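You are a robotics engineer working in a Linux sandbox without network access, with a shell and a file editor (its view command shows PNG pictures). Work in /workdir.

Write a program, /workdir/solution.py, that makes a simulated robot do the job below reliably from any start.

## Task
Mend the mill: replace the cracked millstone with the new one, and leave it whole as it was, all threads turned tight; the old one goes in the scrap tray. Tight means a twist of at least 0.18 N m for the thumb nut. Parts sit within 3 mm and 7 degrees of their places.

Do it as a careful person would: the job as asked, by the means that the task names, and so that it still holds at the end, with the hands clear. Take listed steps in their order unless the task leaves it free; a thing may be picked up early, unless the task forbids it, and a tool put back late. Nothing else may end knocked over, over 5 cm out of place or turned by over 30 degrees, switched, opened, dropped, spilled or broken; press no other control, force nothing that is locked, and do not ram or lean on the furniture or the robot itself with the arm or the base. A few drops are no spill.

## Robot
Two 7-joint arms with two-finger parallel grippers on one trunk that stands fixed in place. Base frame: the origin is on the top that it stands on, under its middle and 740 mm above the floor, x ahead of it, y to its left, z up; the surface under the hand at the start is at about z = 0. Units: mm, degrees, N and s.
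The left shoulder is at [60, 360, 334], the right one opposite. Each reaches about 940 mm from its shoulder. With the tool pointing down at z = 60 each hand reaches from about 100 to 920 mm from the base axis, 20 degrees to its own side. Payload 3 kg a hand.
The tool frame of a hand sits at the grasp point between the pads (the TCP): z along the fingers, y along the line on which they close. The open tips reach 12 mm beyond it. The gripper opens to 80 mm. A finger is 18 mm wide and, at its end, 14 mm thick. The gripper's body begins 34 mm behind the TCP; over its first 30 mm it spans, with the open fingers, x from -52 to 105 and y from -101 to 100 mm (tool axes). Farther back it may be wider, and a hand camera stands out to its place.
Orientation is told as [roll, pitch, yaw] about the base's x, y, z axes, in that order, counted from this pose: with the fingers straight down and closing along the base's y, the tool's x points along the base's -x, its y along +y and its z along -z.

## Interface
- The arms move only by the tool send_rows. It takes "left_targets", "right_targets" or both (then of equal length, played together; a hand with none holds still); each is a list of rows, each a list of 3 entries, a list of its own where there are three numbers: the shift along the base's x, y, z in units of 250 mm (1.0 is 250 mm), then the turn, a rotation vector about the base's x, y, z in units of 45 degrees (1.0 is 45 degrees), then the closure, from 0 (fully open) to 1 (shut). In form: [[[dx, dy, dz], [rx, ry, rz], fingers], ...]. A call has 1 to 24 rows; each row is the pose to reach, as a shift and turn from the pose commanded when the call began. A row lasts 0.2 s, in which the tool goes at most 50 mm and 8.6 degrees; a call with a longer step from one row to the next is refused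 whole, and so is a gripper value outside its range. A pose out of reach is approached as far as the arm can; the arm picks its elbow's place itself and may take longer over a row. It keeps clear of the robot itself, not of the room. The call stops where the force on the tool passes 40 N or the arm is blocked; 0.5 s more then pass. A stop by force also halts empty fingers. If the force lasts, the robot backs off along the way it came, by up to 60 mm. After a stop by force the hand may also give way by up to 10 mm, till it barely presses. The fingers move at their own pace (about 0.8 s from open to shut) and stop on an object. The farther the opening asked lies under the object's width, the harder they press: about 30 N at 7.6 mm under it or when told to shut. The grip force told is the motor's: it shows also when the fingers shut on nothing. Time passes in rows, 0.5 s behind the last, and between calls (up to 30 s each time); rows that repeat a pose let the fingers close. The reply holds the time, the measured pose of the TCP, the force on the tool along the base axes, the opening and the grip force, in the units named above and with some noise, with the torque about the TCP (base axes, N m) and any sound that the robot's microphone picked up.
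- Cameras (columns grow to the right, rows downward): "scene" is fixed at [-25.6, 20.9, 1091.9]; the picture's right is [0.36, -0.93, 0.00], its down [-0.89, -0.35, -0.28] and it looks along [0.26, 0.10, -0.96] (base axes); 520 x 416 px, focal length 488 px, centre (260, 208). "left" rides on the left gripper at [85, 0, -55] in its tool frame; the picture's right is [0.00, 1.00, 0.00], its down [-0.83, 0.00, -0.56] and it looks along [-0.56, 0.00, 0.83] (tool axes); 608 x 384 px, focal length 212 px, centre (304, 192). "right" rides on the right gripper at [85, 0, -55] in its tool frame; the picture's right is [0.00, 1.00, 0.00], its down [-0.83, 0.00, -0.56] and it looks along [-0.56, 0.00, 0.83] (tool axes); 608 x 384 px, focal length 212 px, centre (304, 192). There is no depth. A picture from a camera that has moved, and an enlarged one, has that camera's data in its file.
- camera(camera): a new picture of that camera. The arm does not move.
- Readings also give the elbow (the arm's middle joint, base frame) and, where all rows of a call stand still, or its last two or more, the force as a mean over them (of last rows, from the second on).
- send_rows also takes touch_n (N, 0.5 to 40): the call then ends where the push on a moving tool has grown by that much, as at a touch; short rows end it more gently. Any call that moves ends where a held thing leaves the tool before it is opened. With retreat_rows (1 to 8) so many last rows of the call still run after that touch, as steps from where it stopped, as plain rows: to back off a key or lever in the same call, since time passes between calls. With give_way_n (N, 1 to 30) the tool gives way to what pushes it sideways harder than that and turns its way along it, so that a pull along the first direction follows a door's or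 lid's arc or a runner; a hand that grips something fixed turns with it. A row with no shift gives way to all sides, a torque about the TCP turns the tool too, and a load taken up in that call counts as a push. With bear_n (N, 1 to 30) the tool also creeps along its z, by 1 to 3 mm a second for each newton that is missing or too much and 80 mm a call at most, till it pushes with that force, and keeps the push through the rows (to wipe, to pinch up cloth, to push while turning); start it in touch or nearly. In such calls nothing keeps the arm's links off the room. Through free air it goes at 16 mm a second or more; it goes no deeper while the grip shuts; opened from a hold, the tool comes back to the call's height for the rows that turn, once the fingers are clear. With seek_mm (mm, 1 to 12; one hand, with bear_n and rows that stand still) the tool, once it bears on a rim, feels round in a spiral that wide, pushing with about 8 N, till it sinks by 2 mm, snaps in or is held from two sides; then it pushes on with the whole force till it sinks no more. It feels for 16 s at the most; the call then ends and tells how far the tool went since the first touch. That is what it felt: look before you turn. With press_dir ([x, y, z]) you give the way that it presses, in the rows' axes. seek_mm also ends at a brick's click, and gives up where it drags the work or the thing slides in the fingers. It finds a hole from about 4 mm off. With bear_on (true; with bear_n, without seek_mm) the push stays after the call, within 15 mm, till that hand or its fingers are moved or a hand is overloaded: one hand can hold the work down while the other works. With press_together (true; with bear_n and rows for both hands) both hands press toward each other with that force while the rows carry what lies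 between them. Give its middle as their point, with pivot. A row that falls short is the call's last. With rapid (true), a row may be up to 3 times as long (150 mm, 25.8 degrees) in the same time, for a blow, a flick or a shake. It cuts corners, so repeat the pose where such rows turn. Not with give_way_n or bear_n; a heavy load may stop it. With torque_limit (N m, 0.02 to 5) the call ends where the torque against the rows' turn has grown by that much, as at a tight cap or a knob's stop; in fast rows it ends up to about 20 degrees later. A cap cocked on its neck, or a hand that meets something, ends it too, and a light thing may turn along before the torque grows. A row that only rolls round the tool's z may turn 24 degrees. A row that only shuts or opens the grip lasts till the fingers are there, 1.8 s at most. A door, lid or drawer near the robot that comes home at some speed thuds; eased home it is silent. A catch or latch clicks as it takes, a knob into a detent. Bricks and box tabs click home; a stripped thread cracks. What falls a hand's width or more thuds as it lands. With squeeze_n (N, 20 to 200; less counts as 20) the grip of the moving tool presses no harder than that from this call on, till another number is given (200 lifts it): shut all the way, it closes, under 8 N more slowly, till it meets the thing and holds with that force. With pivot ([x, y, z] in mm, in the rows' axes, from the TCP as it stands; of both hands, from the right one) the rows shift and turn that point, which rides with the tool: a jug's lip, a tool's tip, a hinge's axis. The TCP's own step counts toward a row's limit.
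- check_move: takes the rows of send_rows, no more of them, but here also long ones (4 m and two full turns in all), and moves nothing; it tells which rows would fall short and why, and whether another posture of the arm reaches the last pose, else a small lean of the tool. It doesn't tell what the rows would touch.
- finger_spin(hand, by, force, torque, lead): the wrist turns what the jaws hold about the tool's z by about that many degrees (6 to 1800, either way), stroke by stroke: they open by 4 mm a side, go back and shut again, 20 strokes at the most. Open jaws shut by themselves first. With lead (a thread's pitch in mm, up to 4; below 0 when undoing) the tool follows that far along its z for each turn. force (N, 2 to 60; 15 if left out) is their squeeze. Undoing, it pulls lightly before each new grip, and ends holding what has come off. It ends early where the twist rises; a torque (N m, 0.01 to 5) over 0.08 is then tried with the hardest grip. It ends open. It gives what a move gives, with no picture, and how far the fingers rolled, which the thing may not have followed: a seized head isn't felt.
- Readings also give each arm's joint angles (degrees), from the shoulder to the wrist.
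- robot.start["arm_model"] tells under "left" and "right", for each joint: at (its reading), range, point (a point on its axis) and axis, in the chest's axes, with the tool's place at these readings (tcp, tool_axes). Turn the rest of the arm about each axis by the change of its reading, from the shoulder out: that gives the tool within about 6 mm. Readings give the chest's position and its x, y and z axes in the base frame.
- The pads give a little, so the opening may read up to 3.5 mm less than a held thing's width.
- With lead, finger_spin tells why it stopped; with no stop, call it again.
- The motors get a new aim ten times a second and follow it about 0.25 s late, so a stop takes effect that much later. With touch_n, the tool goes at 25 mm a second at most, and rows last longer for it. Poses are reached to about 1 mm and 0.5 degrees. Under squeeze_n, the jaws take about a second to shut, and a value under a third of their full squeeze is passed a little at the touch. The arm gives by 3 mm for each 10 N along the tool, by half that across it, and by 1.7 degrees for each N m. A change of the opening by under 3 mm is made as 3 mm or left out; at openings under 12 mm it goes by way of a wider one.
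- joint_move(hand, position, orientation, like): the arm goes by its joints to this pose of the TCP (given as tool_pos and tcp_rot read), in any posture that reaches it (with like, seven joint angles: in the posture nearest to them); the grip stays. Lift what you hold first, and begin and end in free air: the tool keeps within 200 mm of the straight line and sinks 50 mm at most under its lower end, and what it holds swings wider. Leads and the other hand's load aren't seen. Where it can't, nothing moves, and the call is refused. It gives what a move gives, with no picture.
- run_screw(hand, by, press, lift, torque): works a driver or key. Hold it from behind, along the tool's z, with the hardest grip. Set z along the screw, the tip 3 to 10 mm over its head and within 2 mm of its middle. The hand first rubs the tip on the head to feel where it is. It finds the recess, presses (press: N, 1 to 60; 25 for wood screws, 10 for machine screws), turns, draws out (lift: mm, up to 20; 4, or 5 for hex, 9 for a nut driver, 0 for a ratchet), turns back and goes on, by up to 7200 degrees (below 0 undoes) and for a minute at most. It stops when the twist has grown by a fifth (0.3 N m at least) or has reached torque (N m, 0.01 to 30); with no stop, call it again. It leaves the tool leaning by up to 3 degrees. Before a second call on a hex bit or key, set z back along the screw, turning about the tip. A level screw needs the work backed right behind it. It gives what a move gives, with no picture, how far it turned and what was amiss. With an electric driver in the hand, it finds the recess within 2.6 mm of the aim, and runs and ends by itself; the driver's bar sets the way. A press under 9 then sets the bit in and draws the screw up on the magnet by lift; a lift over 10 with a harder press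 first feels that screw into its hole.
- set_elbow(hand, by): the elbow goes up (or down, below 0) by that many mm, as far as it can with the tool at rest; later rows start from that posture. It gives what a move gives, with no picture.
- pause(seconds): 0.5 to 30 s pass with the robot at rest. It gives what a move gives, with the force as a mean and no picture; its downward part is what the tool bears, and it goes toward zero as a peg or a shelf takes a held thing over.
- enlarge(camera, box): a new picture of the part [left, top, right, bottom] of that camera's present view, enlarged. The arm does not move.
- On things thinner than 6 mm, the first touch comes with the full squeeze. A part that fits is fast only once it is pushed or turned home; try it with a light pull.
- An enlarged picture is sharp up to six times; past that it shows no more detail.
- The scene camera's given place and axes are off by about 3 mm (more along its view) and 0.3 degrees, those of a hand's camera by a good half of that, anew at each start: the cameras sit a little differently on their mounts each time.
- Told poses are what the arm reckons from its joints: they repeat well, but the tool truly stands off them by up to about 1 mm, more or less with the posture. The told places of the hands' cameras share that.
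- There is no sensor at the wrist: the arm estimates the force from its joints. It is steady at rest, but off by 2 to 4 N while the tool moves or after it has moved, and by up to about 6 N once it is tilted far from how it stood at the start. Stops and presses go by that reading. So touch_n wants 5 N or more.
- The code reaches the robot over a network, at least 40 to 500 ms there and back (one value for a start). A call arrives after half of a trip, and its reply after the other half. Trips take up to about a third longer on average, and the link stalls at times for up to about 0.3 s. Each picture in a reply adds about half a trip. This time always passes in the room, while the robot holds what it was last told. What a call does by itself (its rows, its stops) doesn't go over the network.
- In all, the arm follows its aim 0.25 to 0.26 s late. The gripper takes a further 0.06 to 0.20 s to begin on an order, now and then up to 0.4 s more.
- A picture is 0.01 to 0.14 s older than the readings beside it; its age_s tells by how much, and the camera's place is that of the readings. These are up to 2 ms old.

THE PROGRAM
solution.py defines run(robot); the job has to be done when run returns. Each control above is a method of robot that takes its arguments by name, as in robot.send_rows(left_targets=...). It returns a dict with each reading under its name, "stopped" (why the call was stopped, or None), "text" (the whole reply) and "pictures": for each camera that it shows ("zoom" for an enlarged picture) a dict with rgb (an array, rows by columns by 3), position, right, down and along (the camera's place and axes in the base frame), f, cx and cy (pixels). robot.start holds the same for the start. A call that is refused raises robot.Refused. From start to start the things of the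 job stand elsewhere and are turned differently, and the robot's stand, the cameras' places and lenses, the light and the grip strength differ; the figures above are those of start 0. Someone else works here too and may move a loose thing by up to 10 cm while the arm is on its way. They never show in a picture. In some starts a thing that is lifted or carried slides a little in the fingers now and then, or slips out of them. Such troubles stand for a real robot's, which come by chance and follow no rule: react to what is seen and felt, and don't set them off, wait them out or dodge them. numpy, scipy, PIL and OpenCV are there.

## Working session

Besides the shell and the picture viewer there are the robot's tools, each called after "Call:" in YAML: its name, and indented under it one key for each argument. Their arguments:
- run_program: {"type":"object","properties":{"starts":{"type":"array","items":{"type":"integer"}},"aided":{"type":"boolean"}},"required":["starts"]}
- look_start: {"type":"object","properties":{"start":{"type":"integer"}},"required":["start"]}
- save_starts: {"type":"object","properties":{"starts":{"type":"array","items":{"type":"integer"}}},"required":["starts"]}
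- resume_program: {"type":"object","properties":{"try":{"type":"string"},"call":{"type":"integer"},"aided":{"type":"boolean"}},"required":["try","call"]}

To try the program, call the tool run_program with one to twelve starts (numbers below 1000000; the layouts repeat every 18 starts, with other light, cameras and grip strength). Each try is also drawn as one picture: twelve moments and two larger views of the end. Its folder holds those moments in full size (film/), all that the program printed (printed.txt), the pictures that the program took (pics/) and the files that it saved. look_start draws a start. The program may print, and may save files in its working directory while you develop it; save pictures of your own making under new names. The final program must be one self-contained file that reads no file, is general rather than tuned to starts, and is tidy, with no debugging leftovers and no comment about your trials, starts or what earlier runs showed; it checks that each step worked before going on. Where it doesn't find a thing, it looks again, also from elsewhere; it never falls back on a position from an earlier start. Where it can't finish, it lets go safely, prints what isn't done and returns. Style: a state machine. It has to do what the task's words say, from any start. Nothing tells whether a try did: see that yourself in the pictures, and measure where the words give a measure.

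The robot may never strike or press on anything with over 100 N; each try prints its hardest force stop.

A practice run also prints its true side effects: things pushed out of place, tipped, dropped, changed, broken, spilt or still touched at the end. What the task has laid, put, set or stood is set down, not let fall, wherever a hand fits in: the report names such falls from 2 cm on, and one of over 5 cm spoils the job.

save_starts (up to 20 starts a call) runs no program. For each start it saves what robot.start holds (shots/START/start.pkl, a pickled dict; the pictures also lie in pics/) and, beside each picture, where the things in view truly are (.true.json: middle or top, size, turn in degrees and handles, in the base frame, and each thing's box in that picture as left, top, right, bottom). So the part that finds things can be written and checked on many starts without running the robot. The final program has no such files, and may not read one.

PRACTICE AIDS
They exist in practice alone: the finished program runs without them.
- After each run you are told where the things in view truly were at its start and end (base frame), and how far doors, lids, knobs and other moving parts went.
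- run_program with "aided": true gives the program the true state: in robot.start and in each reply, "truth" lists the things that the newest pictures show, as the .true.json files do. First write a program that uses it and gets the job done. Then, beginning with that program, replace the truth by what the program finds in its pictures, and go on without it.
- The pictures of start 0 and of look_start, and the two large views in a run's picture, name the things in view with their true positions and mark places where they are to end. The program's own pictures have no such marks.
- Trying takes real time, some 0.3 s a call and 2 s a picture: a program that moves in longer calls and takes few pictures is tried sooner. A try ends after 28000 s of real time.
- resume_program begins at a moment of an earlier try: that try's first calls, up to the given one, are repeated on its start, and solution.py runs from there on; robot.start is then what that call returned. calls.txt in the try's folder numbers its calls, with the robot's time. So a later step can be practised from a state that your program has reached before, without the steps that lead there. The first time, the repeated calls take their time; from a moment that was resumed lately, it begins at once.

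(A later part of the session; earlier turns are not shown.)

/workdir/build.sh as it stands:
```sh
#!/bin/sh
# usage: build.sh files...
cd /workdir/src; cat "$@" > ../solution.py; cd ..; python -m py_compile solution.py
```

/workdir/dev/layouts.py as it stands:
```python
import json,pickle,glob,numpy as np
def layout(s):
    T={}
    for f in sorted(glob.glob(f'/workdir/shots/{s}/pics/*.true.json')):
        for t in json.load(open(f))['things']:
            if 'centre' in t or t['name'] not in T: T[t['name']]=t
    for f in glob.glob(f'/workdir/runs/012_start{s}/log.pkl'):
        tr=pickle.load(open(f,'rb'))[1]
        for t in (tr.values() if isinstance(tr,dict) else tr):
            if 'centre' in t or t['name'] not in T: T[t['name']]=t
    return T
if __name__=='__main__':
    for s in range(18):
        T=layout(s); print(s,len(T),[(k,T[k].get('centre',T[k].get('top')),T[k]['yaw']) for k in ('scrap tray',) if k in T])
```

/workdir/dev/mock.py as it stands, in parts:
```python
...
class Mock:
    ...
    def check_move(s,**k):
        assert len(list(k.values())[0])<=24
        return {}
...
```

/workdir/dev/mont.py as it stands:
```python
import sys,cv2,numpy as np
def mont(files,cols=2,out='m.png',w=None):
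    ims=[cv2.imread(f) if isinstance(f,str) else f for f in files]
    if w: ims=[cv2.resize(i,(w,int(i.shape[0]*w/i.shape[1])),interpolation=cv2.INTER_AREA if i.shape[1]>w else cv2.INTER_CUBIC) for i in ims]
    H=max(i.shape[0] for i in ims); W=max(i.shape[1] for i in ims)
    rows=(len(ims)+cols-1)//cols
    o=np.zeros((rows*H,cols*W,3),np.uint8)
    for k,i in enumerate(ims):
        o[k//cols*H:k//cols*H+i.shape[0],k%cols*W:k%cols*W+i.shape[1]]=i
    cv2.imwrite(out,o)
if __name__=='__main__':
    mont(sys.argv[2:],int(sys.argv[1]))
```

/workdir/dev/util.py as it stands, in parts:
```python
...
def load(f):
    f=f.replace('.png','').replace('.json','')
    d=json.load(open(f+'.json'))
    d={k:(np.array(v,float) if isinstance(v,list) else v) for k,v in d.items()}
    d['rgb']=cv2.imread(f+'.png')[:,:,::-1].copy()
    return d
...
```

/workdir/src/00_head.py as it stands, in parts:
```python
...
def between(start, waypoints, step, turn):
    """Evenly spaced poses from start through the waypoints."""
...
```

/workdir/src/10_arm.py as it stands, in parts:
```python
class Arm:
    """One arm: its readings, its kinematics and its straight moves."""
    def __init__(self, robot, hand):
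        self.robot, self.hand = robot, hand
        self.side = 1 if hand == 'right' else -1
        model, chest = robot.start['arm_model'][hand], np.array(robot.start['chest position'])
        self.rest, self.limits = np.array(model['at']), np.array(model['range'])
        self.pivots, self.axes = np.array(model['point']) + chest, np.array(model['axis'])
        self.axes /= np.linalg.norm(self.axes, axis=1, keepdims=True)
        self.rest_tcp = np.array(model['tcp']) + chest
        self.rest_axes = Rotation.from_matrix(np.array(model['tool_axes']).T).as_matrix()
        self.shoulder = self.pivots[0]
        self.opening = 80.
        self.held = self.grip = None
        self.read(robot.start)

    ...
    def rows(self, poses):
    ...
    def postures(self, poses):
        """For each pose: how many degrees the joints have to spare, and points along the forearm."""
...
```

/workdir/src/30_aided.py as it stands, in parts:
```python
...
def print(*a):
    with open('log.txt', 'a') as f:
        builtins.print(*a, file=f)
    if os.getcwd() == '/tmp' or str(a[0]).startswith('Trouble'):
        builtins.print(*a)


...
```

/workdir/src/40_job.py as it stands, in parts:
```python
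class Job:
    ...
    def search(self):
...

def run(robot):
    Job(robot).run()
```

```bash
cd /workdir/runs && for n in 18 20 22 23 24 25 26 27 29 31 33 35; do echo "== $n"; grep -n -E "shifted|MOVED|TILTED|cannot|Trouble|seek" 017_start$n/log.txt | cut -c1-170 | head -9;  grep -E "in hand" 017_start$n/log.txt | python -c "
import sys,re
for l in sys.stdin:
    m=re.search(r'\[(.*)\] (\S+) (\S+)',l); v=[float(x) for x in m.group(1).split()]
    if max(map(abs,v))>1.9 or abs(float(m.group(2)))>2 or float(m.group(3))>1: print('  ',l.strip())
"; done
```

```text
== 18
58:   seek [-0.   0.4  4.7  0.2 -1.2] stopped in row 2 (right hand): it sank and bears again, or is held from two sides; the commanded pos
60:   seek [ 0.2  0.4  2.9  0.4 -0.3] stopped in row 2 (right hand): it sank and bears again, or is held from two sides; the commanded pos
62:   seek [ 0.2  0.3  2.9  0.4 -0.3] stopped in row 2 (right hand): it sank and bears again, or is held from two sides; the commanded pos
63:Trouble: the new millstone does not go home [361.6  98.1  84.9 -56.7  44.7] stopped in row 2 (right hand): it sank and bears again, or is held from two sides; the comm
   in hand seated crank [1.4 0.  2.2] 0.0 3 29.3
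   in hand lifted crank [1.1 0.  1.5] 0.0 3 29.3
   in hand carried crank [ 1.9 -0.3  3.9] 0.8 6 29.3
   in hand carried new millstone [-0.3  0.9  1.5] -3.0 2 56.6
   in hand carried new millstone [0.5 0.5 2.6] 0.1 0 56.6
== 20
48:Trouble: the cracked millstone slipped out of the fingers [310.  152.3 156.   90.1  44.9] stopped in row 7 (right hand): the held thing left the tool; the commanded po
   in hand seated crank [-0.  -0.8  1.1] -0.4 3 29.4
   in hand lifted crank [ 0.1 -0.3  2. ] -0.4 3 29.4
   in hand carried crank [ 0.1 -0.3  1.9] -0.5 3 29.4
   in hand carried runner stone [0.3 0.4 2.2] 0.0 1 13.8
== 22
62:   ! shifted runner stone [614.0, 54.0, 27.0] -> [635.0, 45.0, 27.0] -99.0 0
63:   ! shifted runner stone [635.0, 45.0, 27.0] -> [686.0, 24.0, 27.0] -84.0 0
64:   MOVED [ 72. -30.   0.  15.   0.]
66:   ! shifted runner stone [686.0, 24.0, 27.0] -> [692.0, 22.0, 27.0] -84.0 0
67:   MOVED [ 6. -2.  0.  0.  0.]
   in hand seated crank [1.6 0.2 1.8] 0.2 3 29.5
   in hand lifted crank [ 1.2 -0.8  1.7] 0.2 3 29.5
   in hand carried crank [ 0.  -0.8  1.7] 0.6 3 29.5
== 23
   in hand seated crank [ 1.9 -0.2  1.8] 0.1 3 29.2
   in hand lifted crank [ 1.7 -0.2  1.5] 0.1 3 29.2
   in hand carried crank [-0.3 -0.9  1.2] 0.1 3 29.2
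== 24
3:   cannot [[210.0, 200.0, 215.0, 175.0, 0.0]]
4:   cannot [[210.0, 200.0, 215.0, 160.0, 0.0]]
5:   cannot [[210.0, 200.0, 215.0, 190.0, 0.0]]
6:   cannot [[210.0, 200.0, 215.0, 145.0, 0.0]]
7:   cannot [[210.0, 200.0, 215.0, 205.0, 0.0]]
49:   cannot [[211.0, 203.0, 200.0, 70.0, 45.0], [211.0, 203.0, 80.0, 70.0, 45.0]]
67:Trouble: the right hand did not get through: stopped in row 7 (right hand): the arm was blocked (hand on something outside); the commanded pose is now the measured one
71:   cannot [[370.0, 60.0, 430.0, 0.0, 34.0]]
72:Trouble: there is no clear way to the next step [499.   73.  334.3  48.3  40.6] 
   in hand seated crank [1.  0.3 2.1] -0.7 3 29.4
   in hand lifted crank [0.8 0.2 1.4] -0.7 3 29.4
   in hand carried crank [0.3 0.2 1.5] 0.7 3 29.4
== 25
71:   ! shifted mill crank [127.0, 94.0, 22.0] -> [178.0, 103.0, 22.0] -59.0 0
72:   MOVED [30.2  3.4  0.  32.   0. ]
   in hand seated crank [ 1.4 -0.2  1.9] 0.0 3 29.3
   in hand lifted crank [1.4 0.1 1.7] 0.0 3 29.3
   in hand carried crank [-0.6  0.4  1.7] 0.1 3 29.3
== 26
44:   cannot [[260.0, 203.0, 200.0, 100.0, 45.0], [260.0, 203.0, 80.0, 100.0, 45.0]]
55:Trouble: the fingertips did not come to rest on the new millstone [142.1 191.6  21.3 164.1   0.1] 
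57:   ! shifted new millstone [158.0, 193.0, 8.0] -> [123.0, 234.0, 8.0] 65.0 0
60:   cannot [[370.0, 60.0, 430.0, 0.0, 34.0]]
61:Trouble: there is no clear way to the next step [142.4 191.  229.6 164.1   0.2] 
63:   ! shifted new millstone [123.0, 234.0, 8.0] -> [119.0, 247.0, 8.0] 82.0 0
66:   cannot [[370.0, 60.0, 430.0, 0.0, 34.0]]
67:Trouble: there is no clear way to the next step [142.  191.8 229.8 164.1   0.2] 
71:   cannot [[370.0, 60.0, 430.0, 0.0, 34.0]]
   in hand seated crank [ 1.  -0.1  1.7] 0.1 3 29.4
   in hand lifted crank [ 1.3 -0.3  1.2] 0.2 3 29.4
   in hand carried crank [-0.3 -0.9  1.4] 0.0 4 29.4
== 27
26:Trouble: the crank slipped out of the fingers [360.6  -0.1 180.2  89.8   0.1] stopped in row 5 (right hand): the held thing left the tool; the commanded pose is now th
33:TILTED {'name': 'mill crank', 'centre': [360.0, -43.0, 141.0], 'size': [108.0, 30.0, 44.0], 'yaw': -91.0, 'tilt': 16, 'foot_top_z': [105.0, 177.0]}
35:Trouble: the fingers met something on the way to the crank [361.2  -4.2 127.   89.   -0.1] stopped in row 5 (right hand): the force on the tool changed by as much as w
42:TILTED {'name': 'mill crank', 'centre': [360.0, -43.0, 141.0], 'size': [108.0, 30.0, 44.0], 'yaw': -91.0, 'tilt': 16, 'foot_top_z': [105.0, 177.0]}
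44:Trouble: the fingers met something on the way to the crank [361.   -4.9 127.3  88.9   0.3] stopped in row 5 (right hand): the force on the tool passed its limit at 40 
51:TILTED {'name': 'mill crank', 'centre': [360.0, -43.0, 141.0], 'size': [108.0, 30.0, 44.0], 'yaw': -91.0, 'tilt': 16, 'foot_top_z': [105.0, 177.0]}
53:Trouble: the fingers met something on the way to the crank [361.1  -3.4 127.   89.    0.1] stopped in row 5 (right hand): the force on the tool changed by as much as w
60:TILTED {'name': 'mill crank', 'centre': [360.0, -43.0, 141.0], 'size': [108.0, 30.0, 44.0], 'yaw': -91.0, 'tilt': 16, 'foot_top_z': [105.0, 177.0]}
62:Trouble: the fingers met something on the way to the crank [360.6  -4.2 127.2  88.9   0. ] stopped in row 5 (right hand): the force on the tool changed by as much as w
   in hand seated crank [ 1.3 -0.5  0.5] 0.2 3 29.4
== 29
49:   cannot [[199.0, -217.0, 134.0, -3.0, 38.0], [129.0, -214.0, 84.0, -3.0, 38.0], [129.0, -214.0, 24.0, -3.0, 38.0]]
50:Trouble: there is no clear way to the next step [221.7  -5.  200.5  35.1  44.9] 
54:   cannot [[199.0, -217.0, 134.0, -3.0, 38.0], [129.0, -214.0, 84.0, -3.0, 38.0], [129.0, -214.0, 24.0, -3.0, 38.0]]
55:Trouble: there is no clear way to the next step [222.2  -5.1 229.9  35.1  44.9] 
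59:   cannot [[199.0, -217.0, 134.0, -3.0, 38.0], [129.0, -214.0, 84.0, -3.0, 38.0], [129.0, -214.0, 24.0, -3.0, 38.0]]
60:Trouble: there is no clear way to the next step [221.7  -4.9 230.6  35.1  44.9] 
64:   cannot [[199.0, -217.0, 134.0, -3.0, 38.0], [129.0, -214.0, 84.0, -3.0, 38.0], [129.0, -214.0, 24.0, -3.0, 38.0]]
65:Trouble: there is no clear way to the next step [221.6  -4.9 230.6  35.1  44.9] 
69:   cannot [[199.0, -217.0, 134.0, -3.0, 38.0], [129.0, -214.0, 84.0, -3.0, 38.0], [129.0, -214.0, 24.0, -3.0, 38.0]]
   in hand seated crank [1.5 0.1 2.1] -0.1 3 29.2
   in hand lifted crank [1.  0.1 1.9] -0.1 3 29.2
   in hand carried crank [0.7 0.2 1.3] -0.8 3 29.2
== 31
76:   seek [-0.6 -1.1 -0.3  0.   0.2] stopped in row 2 (right hand): it sank and bears again, or is held from two sides; the commanded pos
85:Trouble: the thumb nut slipped out of the fingers [459.6 177.3 199.9  50.   -0.3] stopped in row 4 (right hand): the held thing left the tool; the commanded pose is no
92:TILTED {'name': 'thumb nut', 'centre': [51.0, 111.0, 15.0], 'size': [30.0, 30.0, 22.0], 'yaw': 12.0, 'tilt': 90, 'foot_top_z': [-2.0, 33.0]}
93:TILTED {'name': 'thumb nut', 'centre': [51.0, 111.0, 15.0], 'size': [30.0, 30.0, 22.0], 'yaw': 12.0, 'tilt': 90, 'foot_top_z': [-2.0, 33.0]}
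94:Trouble: the jaws shut to 22 mm and not on the thumb nut [ 52.7 111.9  19.3  22.   29.9] 
101:TILTED {'name': 'thumb nut', 'centre': [49.0, 111.0, 15.0], 'size': [30.0, 30.0, 22.0], 'yaw': 22.0, 'tilt': 90, 'foot_top_z': [-1.0, 31.0]}
102:TILTED {'name': 'thumb nut', 'centre': [49.0, 111.0, 15.0], 'size': [30.0, 30.0, 22.0], 'yaw': 22.0, 'tilt': 90, 'foot_top_z': [-1.0, 31.0]}
103:Trouble: the jaws shut to 22 mm and not on the thumb nut [ 51.3 111.4  20.1  21.9  29.8] 
105:   ! shifted thumb nut [49.0, 111.0, 15.0] -> [55.0, 113.0, 15.0] 22.0 90
   in hand seated crank [ 1.5 -0.9  0.7] 0.1 3 29.3
   in hand lifted crank [ 1.  -0.6  1. ] 0.1 3 29.3
   in hand carried crank [-0.3 -0.5  1.2] -0.3 3 29.3
   in hand carried runner stone [ 0.2 -0.3  3.9] -0.2 0 13.8
   in hand carried new millstone [ 0.5 -0.5  1.1] -2.9 1 56.8
== 33
56:   ! shifted new millstone [218.0, 188.0, 8.0] -> [120.0, 107.0, 8.0] -91.0 0
64:   seek [-0.3  0.3  0.3  0.5 -0.1] stopped in row 2 (right hand): it sank and bears again, or is held from two sides; the commanded pos
79:   ! shifted mill crank [486.0, 49.0, 22.0] -> [507.0, 99.0, 22.0] -38.0 0
80:   MOVED [12.9 41.   0.  21.   0. ]
82:   ! shifted mill crank [509.0, 100.0, 22.0] -> [520.0, 126.0, 22.0] -22.0 0
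83:   MOVED [ 6.8 18.2  0.  13.   0. ]
99:   seek [-0.1  0.1  7.1  1.   0.1] stopped in row 2 (right hand): it sank and bears again, or is held from two sides; the commanded pos
   in hand seated crank [ 1.7 -0.3  2.4] 0.0 3 29.4
   in hand lifted crank [ 1.3 -0.3  1.6] 0.1 3 29.4
   in hand carried crank [ 0.8 -0.1  1.6] -0.6 3 29.3
== 35
55:   cannot [[256.0, 239.0, 82.0, 200.0, 45.0], [256.0, 239.0, 22.0, 200.0, 45.0], [256.0, 239.0, 16.0, 200.0, 45.0]]
56:   cannot [[256.0, 240.0, 82.0, 190.0, 45.0], [256.0, 240.0, 22.0, 190.0, 45.0], [256.0, 240.0, 16.0, 190.0, 45.0]]
62:   seek [ 0.5 -0.4  0.5  0.  -0.5] stopped in row 2 (right hand): it sank and bears again, or is held from two sides; the commanded pos
73:   seek [-0.3 -0.4  6.   0.5 -0. ] stopped in row 2 (right hand): it sank and bears again, or is held from two sides; the commanded pos
75:   seek [0.2 0.4 6.1 0.6 0.1] stopped in row 2 (right hand): it sank and bears again, or is held from two sides; the commanded pos
77:   seek [-0.7 -0.6  6.3  0.1 -0.3] stopped in row 2 (right hand): it sank and bears again, or is held from two sides; the commanded pos
78:Trouble: the runner stone does not go home [359.3  99.6 139.7  89.6  -0.3] stopped in row 2 (right hand): it sank and bears again, or is held from two sides; the comma
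   in hand seated crank [0.1 0.6 1.7] 0.3 3 29.3
   in hand lifted crank [-0.1  0.3  1.2] 0.3 3 29.3
   in hand carried crank [ 0.4 -0.2  1.2] 0.2 3 29.3
   in hand carried runner stone [-0.5  0.5  6. ] -0.1 0 13.6
```

```bash
cd /workdir/runs && grep -E "pull|range|stroke|spin|sits" 017_start23/log.txt | cut -c1-420
```

```text
   range -44.788351520240695 235.2116484797593
   stroke [361.    0.2 155.8 235.7   0.1] 28.9 
   stroke [360.9   0.3 157.2 235.7   0.1] 29.6 
   stroke [361.    0.5 158.4 235.6   0.1] 29.2 
   stroke [360.8   0.2 159.2 235.6   0.1] 28.9 
   stroke [360.7   0.1 160.1 235.8   0.2] 29.6 
   stroke [360.7   0.2 160.8 235.6   0.3] 29.2 
   stroke [360.8  -0.1 161.7 235.4   0.2] 28.9 
   stroke [360.4  -0.  162.5 235.1   0.1] 29.6 
   pull 2.8 [-0.9, -0.2, -1.7]
   sits [360.   0.  64.   0.   0.] [360.   0.  64.   0.   0.]
   sits [360.   0.  80. -90.   0.] [360.   0.  80. 270.   0.]
   sits [360.  -1. 115. -90.   0.] [360.   0. 120. 270.   0.]
   range -44.788351520240695 235.2116484797593
   stroke [360.3  -0.2 162.1 -44.1   0.1] 28.9 
   stroke [360.4  -0.2 161.4 -44.8  -0.1] 29.6 
   stroke [360.6  -0.1 160.4 -44.9  -0.1] 29.2 
   stroke [360.5  -0.1 159.1 -44.7  -0. ] 28.9 
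   stroke [360.3   0.2 158.  -44.8  -0. ] 29.6 
   stroke [360.7  -0.4 157.3 -44.8  -0. ] 29.2 
   stroke [360.5  -0.3 156.9 187.7  -0. ] 28.9 stopped in row 4 (right hand): the torque grew by the amount
   spin [360.6  -0.4 155.3 -30.    0. ] 45.2  force: [-0.37, -0.81, -0.69]
strokes: 3
   spin [360.6  -0.3 153.6 148.5  -0.2] 45.2 the twist at the wrist rose to the torque asked for ght_width: 45.2
strokes: 4
   spin [360.6  -0.3 153.4 147.9  -0.2] 45.2 the twist at the wrist rose to the torque asked for right_width: 45.2
strokes: 2
   sits [360.   0. 134. -72.   0.] [360.7   1.  120.  -91.    0. ]
```

```bash
cd /workdir && sed -n 55,72p runs/017_start24/log.txt | cut -c1-200; tail -22 runs/017_start29/calls.txt | head -12; tail -30 runs/017_start26/calls.txt | head -20; python - <<'E'
import pickle
s=pickle.load(open('/workdir/shots/11/start.pkl','rb'))
open('/workdir/src/resume.py','w').write('ARM_MODEL = '+repr(s['arm_model'])+'''
CHEST = '''+repr(s['chest position'])+'''


def patch(robot):
    robot.start.setdefault('arm_model', ARM_MODEL)
    robot.start.setdefault('chest position', CHEST)


''')
print(s['arm_model']['right']['range'])
E
```

```text
   stood at [ 0.2  0.2  0.4 -0.1  0. ]
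   stands [ 273. -112.    4. -133.    0.] [ 272. -111.    0. -104.    0.]
decide cracked millstone [ 272.2 -110.9  107.4   15.9   29.7]
pick_up new millstone [ 272.2 -110.9  107.4   15.9   29.7]
   in hand lifted new millstone [ 0.2  0.8 -0.2] -0.6 0 56.7
after_taking new millstone [286.4 280.9  81.3  33.6  30.2]
set_aside new millstone [286.4 280.9  81.3  33.6  30.2]
   in hand carried new millstone [ 0.  -0.1 -0.4] -0.2 0 56.7
   stood at [ 0.4  0.6 -0.3 -0.2 -0.1]
   stands [ 0.6  0.1  0.  -0.2  0. ]
decide new millstone [499.9  68.6  81.3 194.7  29.9]
pick_up new millstone [499.9  68.6  81.3 194.7  29.9]
Trouble: the right hand did not get through: stopped in row 7 (right hand): the arm was blocked (hand on something outside); the commanded pose is now the measured one [499.   73.  334.3  48.3  40.5] 
recover new millstone [499.   73.  334.3  48.3  40.5]
    {'name': 'new millstone', 'centre': [503.0, 70.0, 8.0], 'size': [58.0, 58.0, 16.0], 'yaw': -16.0, 'tilt': 0, 'foot_top_z': [0.0, 16.0]}
search new millstone [499.   73.  334.3  48.3  40.6]
   cannot [[370.0, 60.0, 430.0, 0.0, 34.0]]
Trouble: there is no clear way to the next step [499.   73.  334.3  48.3  40.6] 
115 173.9 s send_rows
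116 174.0 s enlarge
117 174.6 s check_move
118 174.8 s check_move
119 175.8 s send_rows
120 176.3 s check_move
121 176.5 s check_move
122 177.4 s send_rows
123 177.9 s check_move
124 178.1 s check_move
125 179.0 s send_rows
126 179.6 s check_move
130 181.2 s camera
131 182.7 s send_rows
132 184.3 s send_rows
133 184.5 s check_move
134 184.6 s check_move
135 184.8 s camera
136 185.7 s send_rows
137 186.5 s send_rows
138 186.7 s check_move
139 186.8 s check_move
140 186.9 s camera
141 187.9 s send_rows
142 188.7 s send_rows
143 188.9 s check_move
144 189.0 s check_move
145 189.2 s camera
146 190.1 s send_rows
147 190.9 s send_rows
148 191.1 s check_move
149 191.2 s check_move
[[-164.0, 164.0], [-99.0, 99.0], [-164.0, 164.0], [6.0, 174.0], [-164.0, 164.0], [-33.0, 179.0], [-209.0, 119.0]]
```

```bash
cd /workdir && cat > src/probe.py <<'E'
def run(robot):
    patch(robot)
    R, L = Arm(robot, 'right'), Arm(robot, 'left')
    R.opening = 0
    def chk(way, turn=45):
        try:
            rep = robot.check_move(**R.rows(between(R.aim, way, 400, turn)))
            return [v[:150] for k, v in rep.items() if 'short' in k]
        except robot.Refused as e:
            return ['REFUSED ' + str(e)[:200]]
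    print(R.pose, R.joints)
    for xy in ((118, -210), (125, -189), (107, -206)):
        for yaw in (-18, 12, 42, 72, 102):
            for tilt in (20, 30, 38, 45):
                w = np.array([*xy, 28., yaw, tilt])
                sp = R.postures(w[None])[0][0]
                print(xy, yaw, tilt, round(sp), chk([np.array([*xy, 200., yaw, tilt]), w]))
E
sed -i 's/^def run(robot):/def run(robot):/' src/probe.py; ./build.sh 00_head.py 10_arm.py 20_room.py 30_aided.py 40_job.py resume.py probe.py; sed -n 110,116p runs/017_start29/calls.txt
```

```text
110 166.7 s send_rows
111 168.3 s send_rows
112 170.1 s send_rows
113 170.2 s enlarge
114 173.0 s send_rows
115 173.9 s send_rows
116 174.0 s enlarge
```

Call:
resume_program:
  try: "017_start29"
  call: 115
  aided: true

```text
start 29: the program ran to its end; ended at 185 s after 60 calls; force stops 0; side effects: cracked bed stone is still touched; picture: runs/018_start29/film.png
truly, at the start (base frame, mm): new millstone middle [184.0, 103.0, 8.0], turned -18.0 degrees; runner stone middle [219.0, -7.0, 107.0], turned -135.0 degrees; mill crank middle [192.0, -35.0, 142.0], turned -135.0 degrees; thumb nut middle [219.0, -7.0, 145.0], turned -135.0 degrees; cracked millstone middle [219.0, -7.0, 72.0], turned -135.0 degrees; leaflet middle [605.0, 151.0, 133.0], turned -136.0 degrees
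truly, at the end (base frame, mm): new millstone middle [184.0, 103.0, 8.0], turned -18.0 degrees; runner stone middle [364.0, 244.0, 27.0], turned -144.0 degrees; mill crank middle [423.0, -201.0, 22.0], turned -145.0 degrees; cracked millstone middle [220.0, -7.0, 192.0], turned -135.0 degrees; scrap tray top [118.0, -210.0, 4.0], turned -108.0 degrees; poppy seed mill middle [211.0, 2.0, 75.0], turned -135.0 degrees; scrap tray middle [118.0, -210.0, 15.0], turned -108.0 degrees; leaflet middle [605.0, 151.0, 133.0], turned -136.0 degrees
```

```bash
cd /workdir && cut -c1-175 runs/018_start29/log.txt
```

```text
[221.8  -5.1 200.2  35.1  44.9] [ 14.6  13.2  43.9 127.7   8.9  84.   21.9]
(118, -210) -18 20 -1 ['row 2, 3 (row 2: joint 2, 4 at its end (1 is at the shoulder); short by 38.0 mm and 9.0 degrees; no clear posture reaches the last pose from here)']
(118, -210) -18 30 -1 ['row 2, 3 (row 2: joint 2, 4 at its end (1 is at the shoulder); short by 24.0 mm and 6.0 degrees; no clear posture reaches the last pose from here)']
(118, -210) -18 38 -1 ["row 2, 3 (row 2: the arm would meet the robot's body; short by 13.0 mm and 3.0 degrees; no clear posture reaches the last pose from here; it does with"
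(118, -210) -18 45 1 ["row 2, 3 (row 2: the arm would meet the robot's body; short by 7.0 mm and 2.0 degrees; no clear posture reaches the last pose from here; it does with "]
(118, -210) 12 20 -1 ["row 1, 2 (row 1: the arm would meet the robot's body; short by 27.0 mm and 4.0 degrees; no clear posture reaches the last pose from here; it does with"]
(118, -210) 12 30 -1 ["row 1, 2 (row 1: the arm would meet the robot's body; short by 14.0 mm and 2.0 degrees; no clear posture reaches the last pose from here; it does with"]
(118, -210) 12 38 1 ["row 2 (row 2: the arm would meet the robot's body; short by 164.0 mm and 0.0 degrees; another posture of the arm reaches the last pose)"]
(118, -210) 12 45 5 []
(118, -210) 42 20 -1 ["row 1, 2 (row 1: the arm would meet the robot's body; short by 19.0 mm and 2.0 degrees; no clear posture reaches the last pose from here; it does with"]
(118, -210) 42 30 -1 ["row 2 (row 2: the arm would meet the robot's body; short by 23.0 mm and 0.0 degrees; no clear posture reaches the last pose from here; it does with th"]
(118, -210) 42 38 3 []
(118, -210) 42 45 8 []
(118, -210) 72 20 -1 ["row 1, 2 (row 1: the arm would meet the robot's body; short by 8.0 mm and 2.0 degrees; no clear posture reaches the last pose from here; it does with "]
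(118, -210) 72 30 -1 ["row 2 (row 2: the arm would meet the robot's body; short by 34.0 mm and 0.0 degrees; no clear posture reaches the last pose from here; it does with th"]
(118, -210) 72 38 4 []
(118, -210) 72 45 9 []
(118, -210) 102 20 -1 ['row 2, 3 (row 2: joint 2, 4 at its end (1 is at the shoulder); short by 10.0 mm and 3.0 degrees; no clear posture reaches the last pose from here; it '
(118, -210) 102 30 -1 []
(118, -210) 102 38 4 []
(118, -210) 102 45 8 []
(125, -189) -18 20 -1 ['row 2, 3 (row 2: joint 2, 4 at its end (1 is at the shoulder); short by 24.0 mm and 7.0 degrees; no clear posture reaches the last pose from here; it '
(125, -189) -18 30 -1 ['row 2, 3 (row 2: joint 2, 4 at its end (1 is at the shoulder); short by 12.0 mm and 3.0 degrees; no clear posture reaches the last pose from here; it '
(125, -189) -18 38 1 ["row 2, 3 (row 2: the arm would meet the robot's body; short by 3.0 mm and 1.0 degrees; no clear posture reaches the last pose from here; it does with "]
(125, -189) -18 45 4 ["row 3 (row 3: the arm would meet the robot's body; short by 110.0 mm and 0.0 degrees; no clear posture reaches the last pose from here; it does with t"]
(125, -189) 12 20 -1 ["row 1, 2 (row 1: the arm would meet the robot's body; short by 5.0 mm and 1.0 degrees; another posture of the arm reaches the last pose)"]
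(125, -189) 12 30 -1 []
(125, -189) 12 38 4 []
(125, -189) 12 45 8 []
(125, -189) 42 20 -1 ['row 2 (row 2: joint 2, 4 at its end (1 is at the shoulder); short by 97.0 mm and 0.0 degrees; another posture of the arm reaches the last pose)']
(125, -189) 42 30 2 []
(125, -189) 42 38 7 []
(125, -189) 42 45 11 []
(125, -189) 72 20 -1 ["row 2 (row 2: the arm would meet the robot's body; short by 20.0 mm and 0.0 degrees; no clear posture reaches the last pose from here; it does with th"]
(125, -189) 72 30 2 []
(125, -189) 72 38 8 []
(125, -189) 72 45 13 []
(125, -189) 102 20 -1 ['row 3 (row 3: joint 2, 4 at its end (1 is at the shoulder); short by 140.0 mm and 0.0 degrees; another posture of the arm reaches the last pose)']
(125, -189) 102 30 2 []
(125, -189) 102 38 7 []
(125, -189) 102 45 12 []
(107, -206) -18 20 -1 ['row 2, 3 (row 2: joint 2, 4 at its end (1 is at the shoulder); short by 40.0 mm and 10.0 degrees; no clear posture reaches the last pose from here)']
(107, -206) -18 30 -1 ['row 2, 3 (row 2: joint 2, 4 at its end (1 is at the shoulder); short by 29.0 mm and 7.0 degrees; no clear posture reaches the last pose from here)']
(107, -206) -18 38 -1 ['row 2, 3 (row 2: joint 4 at its end (1 is at the shoulder); short by 19.0 mm and 4.0 degrees; no clear posture reaches the last pose from here)']
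(107, -206) -18 45 -1 ['row 2, 3 (row 2: joint 4 at its end (1 is at the shoulder); short by 9.0 mm and 2.0 degrees; no clear posture reaches the last pose from here; it does'
(107, -206) 12 20 -1 ["row 1, 2 (row 1: the arm would meet the robot's body; short by 27.0 mm and 4.0 degrees; no clear posture reaches the last pose from here; it does with"]
(107, -206) 12 30 -1 ["row 1, 2 (row 1: the arm would meet the robot's body; short by 14.0 mm and 2.0 degrees; no clear posture reaches the last pose from here; it does with"]
(107, -206) 12 38 1 ["row 1, 2 (row 1: the arm would meet the robot's body; short by 4.0 mm and 0.0 degrees; no clear posture reaches the last pose from here; it does with "]
(107, -206) 12 45 5 ["row 2 (row 2: the arm would meet the robot's body; short by 89.0 mm and 0.0 degrees; no clear posture reaches the last pose from here; it does with th"]
(107, -206) 42 20 -1 ["row 1, 2 (row 1: the arm would meet the robot's body; short by 20.0 mm and 2.0 degrees; no clear posture reaches the last pose from here; it does with"]
(107, -206) 42 30 -1 ["row 2 (row 2: the arm would meet the robot's body; short by 144.0 mm and 0.0 degrees; another posture of the arm reaches the last pose)"]
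(107, -206) 42 38 3 []
(107, -206) 42 45 8 []
(107, -206) 72 20 -1 ["row 1, 2 (row 1: the arm would meet the robot's body; short by 11.0 mm and 2.0 degrees; no clear posture reaches the last pose from here; it does with"]
(107, -206) 72 30 -1 ["row 2 (row 2: the arm would meet the robot's body; short by 34.0 mm and 0.0 degrees; no clear posture reaches the last pose from here; it does with th"]
(107, -206) 72 38 4 []
(107, -206) 72 45 9 []
(107, -206) 102 20 -1 ['row 2, 3 (row 2: joint 2, 4 at its end (1 is at the shoulder); short by 8.0 mm and 2.0 degrees; no clear posture reaches the last pose from here; it d'
(107, -206) 102 30 -1 []
(107, -206) 102 38 4 []
(107, -206) 102 45 8 []
```

```bash
cd /workdir && cat > src/probe.py <<'E'
def run(robot):
    patch(robot)
    R, L = Arm(robot, 'right'), Arm(robot, 'left')
    def chk(way, turn=45, step=400):
        try:
            rep = robot.check_move(**R.rows(between(R.aim, way, step, turn)))
            return [v[:150] for k, v in rep.items() if 'short' in k]
        except robot.Refused as e:
            return ['REFUSED ' + str(e)[:200]]
    print(R.pose, R.joints)
    g = np.array([370., 60, 430, 0, 34])
    up = np.array([*R.aim[:2], 430, *R.aim[3:]])
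    print('up', chk([up]))
    print('all', chk([up, g]))
    print('fine', chk([up, g], 12))
    print('direct', chk([g]))
    mid = np.array([300., 60, 300, 80, 0])
    print('mid', chk([mid, g]))
E
./build.sh 00_head.py 10_arm.py 20_room.py 30_aided.py 40_job.py resume.py probe.py
```

```text
(no output)
```

Call:
resume_program:
  try: "017_start26"
  call: 132
  aided: true

```text
start 26: the program ran to its end; ended at 185 s after 5 calls; force stops 0; side effects: none; picture: runs/019_start26/film.png
truly, at the start (base frame, mm): new millstone middle [158.0, 193.0, 8.0], turned 56.0 degrees; runner stone middle [260.0, 200.0, 107.0], turned -90.0 degrees; mill crank middle [260.0, 161.0, 142.0], turned -90.0 degrees; thumb nut middle [260.0, 200.0, 145.0], turned -90.0 degrees; cracked millstone middle [260.0, 200.0, 72.0], turned -90.0 degrees; scrap tray top [353.0, -88.0, 4.0], turned -77.0 degrees; leaflet middle [471.0, 583.0, 133.0], turned -95.0 degrees; scrap tray middle [353.0, -88.0, 15.0], turned -77.0 degrees
truly, at the end (base frame, mm): new millstone middle [119.0, 247.0, 8.0], turned 82.0 degrees; runner stone middle [415.0, 269.0, 27.0], turned -80.0 degrees; mill crank middle [451.0, 136.0, 22.0], turned -50.0 degrees; thumb nut middle [373.0, 73.0, 11.0], turned -104.0 degrees; cracked millstone middle [354.0, -85.0, 12.0], turned -142.0 degrees; poppy seed mill middle [248.0, 200.0, 75.0], turned -90.0 degrees; scrap tray middle [353.0, -88.0, 15.0], turned -77.0 degrees
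```

```bash
cd /workdir && cut -c1-200 runs/019_start26/log.txt
```

```text
[142.3 190.9 229.5 164.1   0.2] [  6.3  48.7  85.3 119.7 -54.4  67.5 -47. ]
up ['row 1 (row 1: the arm would meet the other arm; short by 39.0 mm and 0.0 degrees; no clear posture reaches the last pose from here; it does with the t']
all ['row 1 (row 1: the arm would meet the other arm; short by 39.0 mm and 0.0 degrees; another posture of the arm reaches the last pose)']
fine ['row 1 (row 1: the arm would meet the other arm; short by 39.0 mm and 0.0 degrees; another posture of the arm reaches the last pose)']
direct []
mid []
```

```bash
cd /workdir && cat > dev/data.py <<'E'
import pickle,glob,os,sys,json,numpy as np,cv2
sys.path.insert(0,'/workdir/dev')
from util import load,proj
from mont import mont
from layouts import layout
def run_items(d):
    L=pickle.load(open(d+'/log.pkl','rb')); fs=sorted(f for f in glob.glob(d+'/pics/*.png') if not os.path.basename(f).startswith('000_'))
    assert len(L)==len(fs),(d,len(L),len(fs))
    n=int(d.split('start')[1]); 
    for i,(l,f) in enumerate(zip(L,fs)): l.update(file=f,start=n,run=d,i=i)
    return L
RUNS=sorted(glob.glob('/workdir/runs/014_start*')+glob.glob('/workdir/runs/017_start*'))
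def items(runs=RUNS):
    return [l for d in runs for l in run_items(d)]
def tpose(t):
    c=t.get('centre',t.get('top')); p=np.array([c[0],c[1],t.get('foot_top_z',[0])[0],t['yaw'],0.])
    a=np.radians(p[3]); n=t['name']
    if n=='mill crank': p[:2]-=39*np.array([np.cos(a),np.sin(a)])
    if n=='poppy seed mill': p[:2]+=12*np.array([-np.sin(a),np.cos(a)])
    if 'size' in t and len(t['size'])==3 and n!='scrap tray': p[2]=c[2]-t['size'][2]/2
    if n in('scrap tray','leaflet','poppy seed mill'): p[2]=0
    return p
E
python - <<'E'
import sys; sys.path.insert(0,'dev')
from data import *
I=items(); print(len(I))
import collections; print(collections.Counter(l['tag'] for l in I))
mont([l['file'] for l in I if l['i']==1],3,'m.png')
E
```

```text
888
Counter({'find mill': 96, 'find thumb nut': 92, 'find crank': 77, 'find runner stone': 67, 'find new millstone': 47, 'trouble': 37, 'survey': 36, 'find cracked millstone': 32, 'lifted thumb nut': 28, 'seated crank': 28, 'carried runner stone': 28, 'carried thumb nut': 27, 'lifted crank': 27, 'carried crank': 27, 'seated runner stone': 27, 'lifted runner stone': 27, 'left': 18, 'search': 18, 'seated cracked millstone': 17, 'lifted cracked millstone': 16, 'carried new millstone': 15, 'find scrap tray': 14, 'lifted new millstone': 14, 'wide thumb nut': 12, 'seated new millstone': 11, 'wide crank': 11, 'seated thumb nut': 10, 'wide runner stone': 10, 'end': 9, 'wide new millstone': 9, 'carried cracked millstone': 1})
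```

View /workdir/m.png

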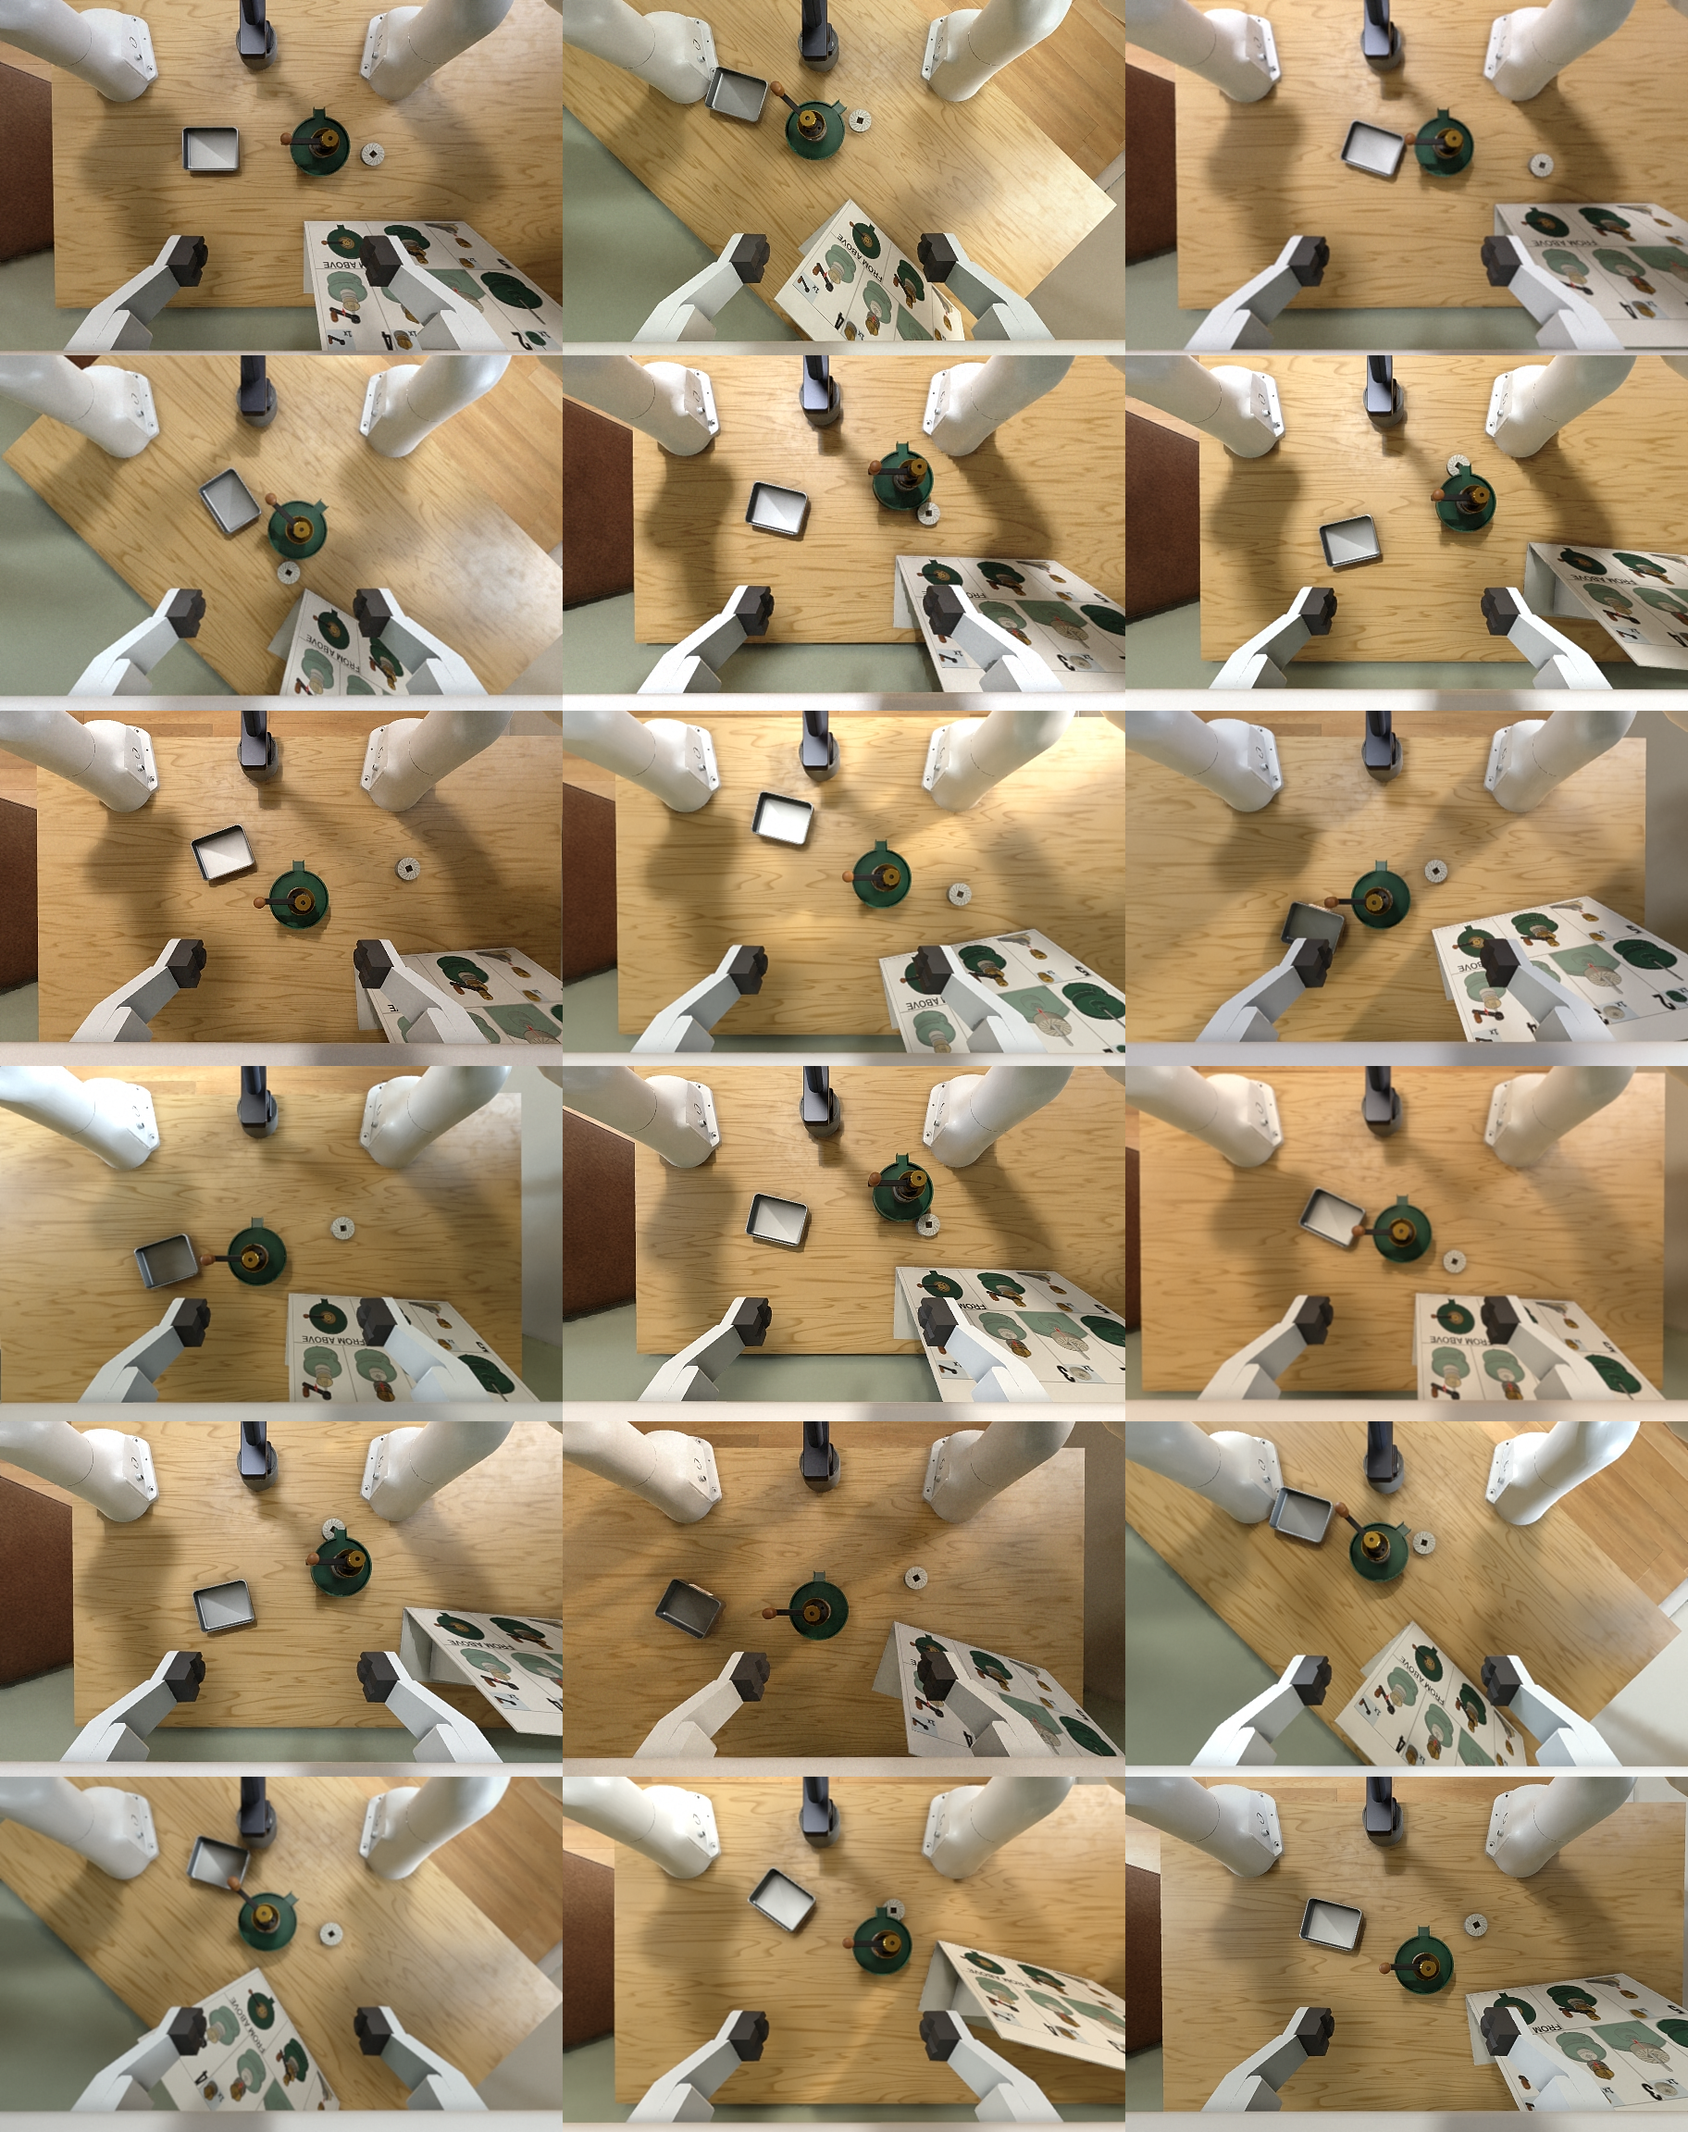

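```bash
cd /workdir && python - <<'E'
import sys; sys.path.insert(0,'dev')
from data import *
I=run_items('runs/017_start35')
for l in I: print(l['i'],l['tag'],end=' | ')
pick=[14,15,16,17,20,21,22,23,24,25,27,29,30,31,32,33,36,37]
mont([I[i]['file'] for i in pick],3,'m.png')
E
```

```text
0 left | 1 survey | 2 survey | 3 find mill | 4 find mill | 5 find mill | 6 find thumb nut | 7 lifted thumb nut | 8 carried thumb nut | 9 find thumb nut | 10 find crank | 11 seated crank | 12 lifted crank | 13 carried crank | 14 find crank | 15 find runner stone | 16 seated runner stone | 17 lifted runner stone | 18 carried runner stone | 19 find runner stone | 20 find cracked millstone | 21 seated cracked millstone | 22 lifted cracked millstone | 23 find scrap tray | 24 find cracked millstone | 25 wide new millstone | 26 find new millstone | 27 find new millstone | 28 lifted new millstone | 29 carried new millstone | 30 find mill | 31 seated new millstone | 32 find new millstone | 33 wide runner stone | 34 find runner stone | 35 find runner stone | 36 lifted runner stone | 37 carried runner stone | 38 find mill | 39 carried runner stone | 40 find mill | 41 seated runner stone | 42 find runner stone | 43 wide crank | 44 find crank | 45 find crank | 46 lifted crank | 47 carried crank | 48 find mill | 49 seated crank | 50 find crank | 51 wide thumb nut | 52 find thumb nut | 53 find thumb nut | 54 lifted thumb nut | 55 carried thumb nut | 56 find mill | 57 seated thumb nut | 58 find thumb nut | 59 find thumb nut | 60 find thumb nut | 61 end | 
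```

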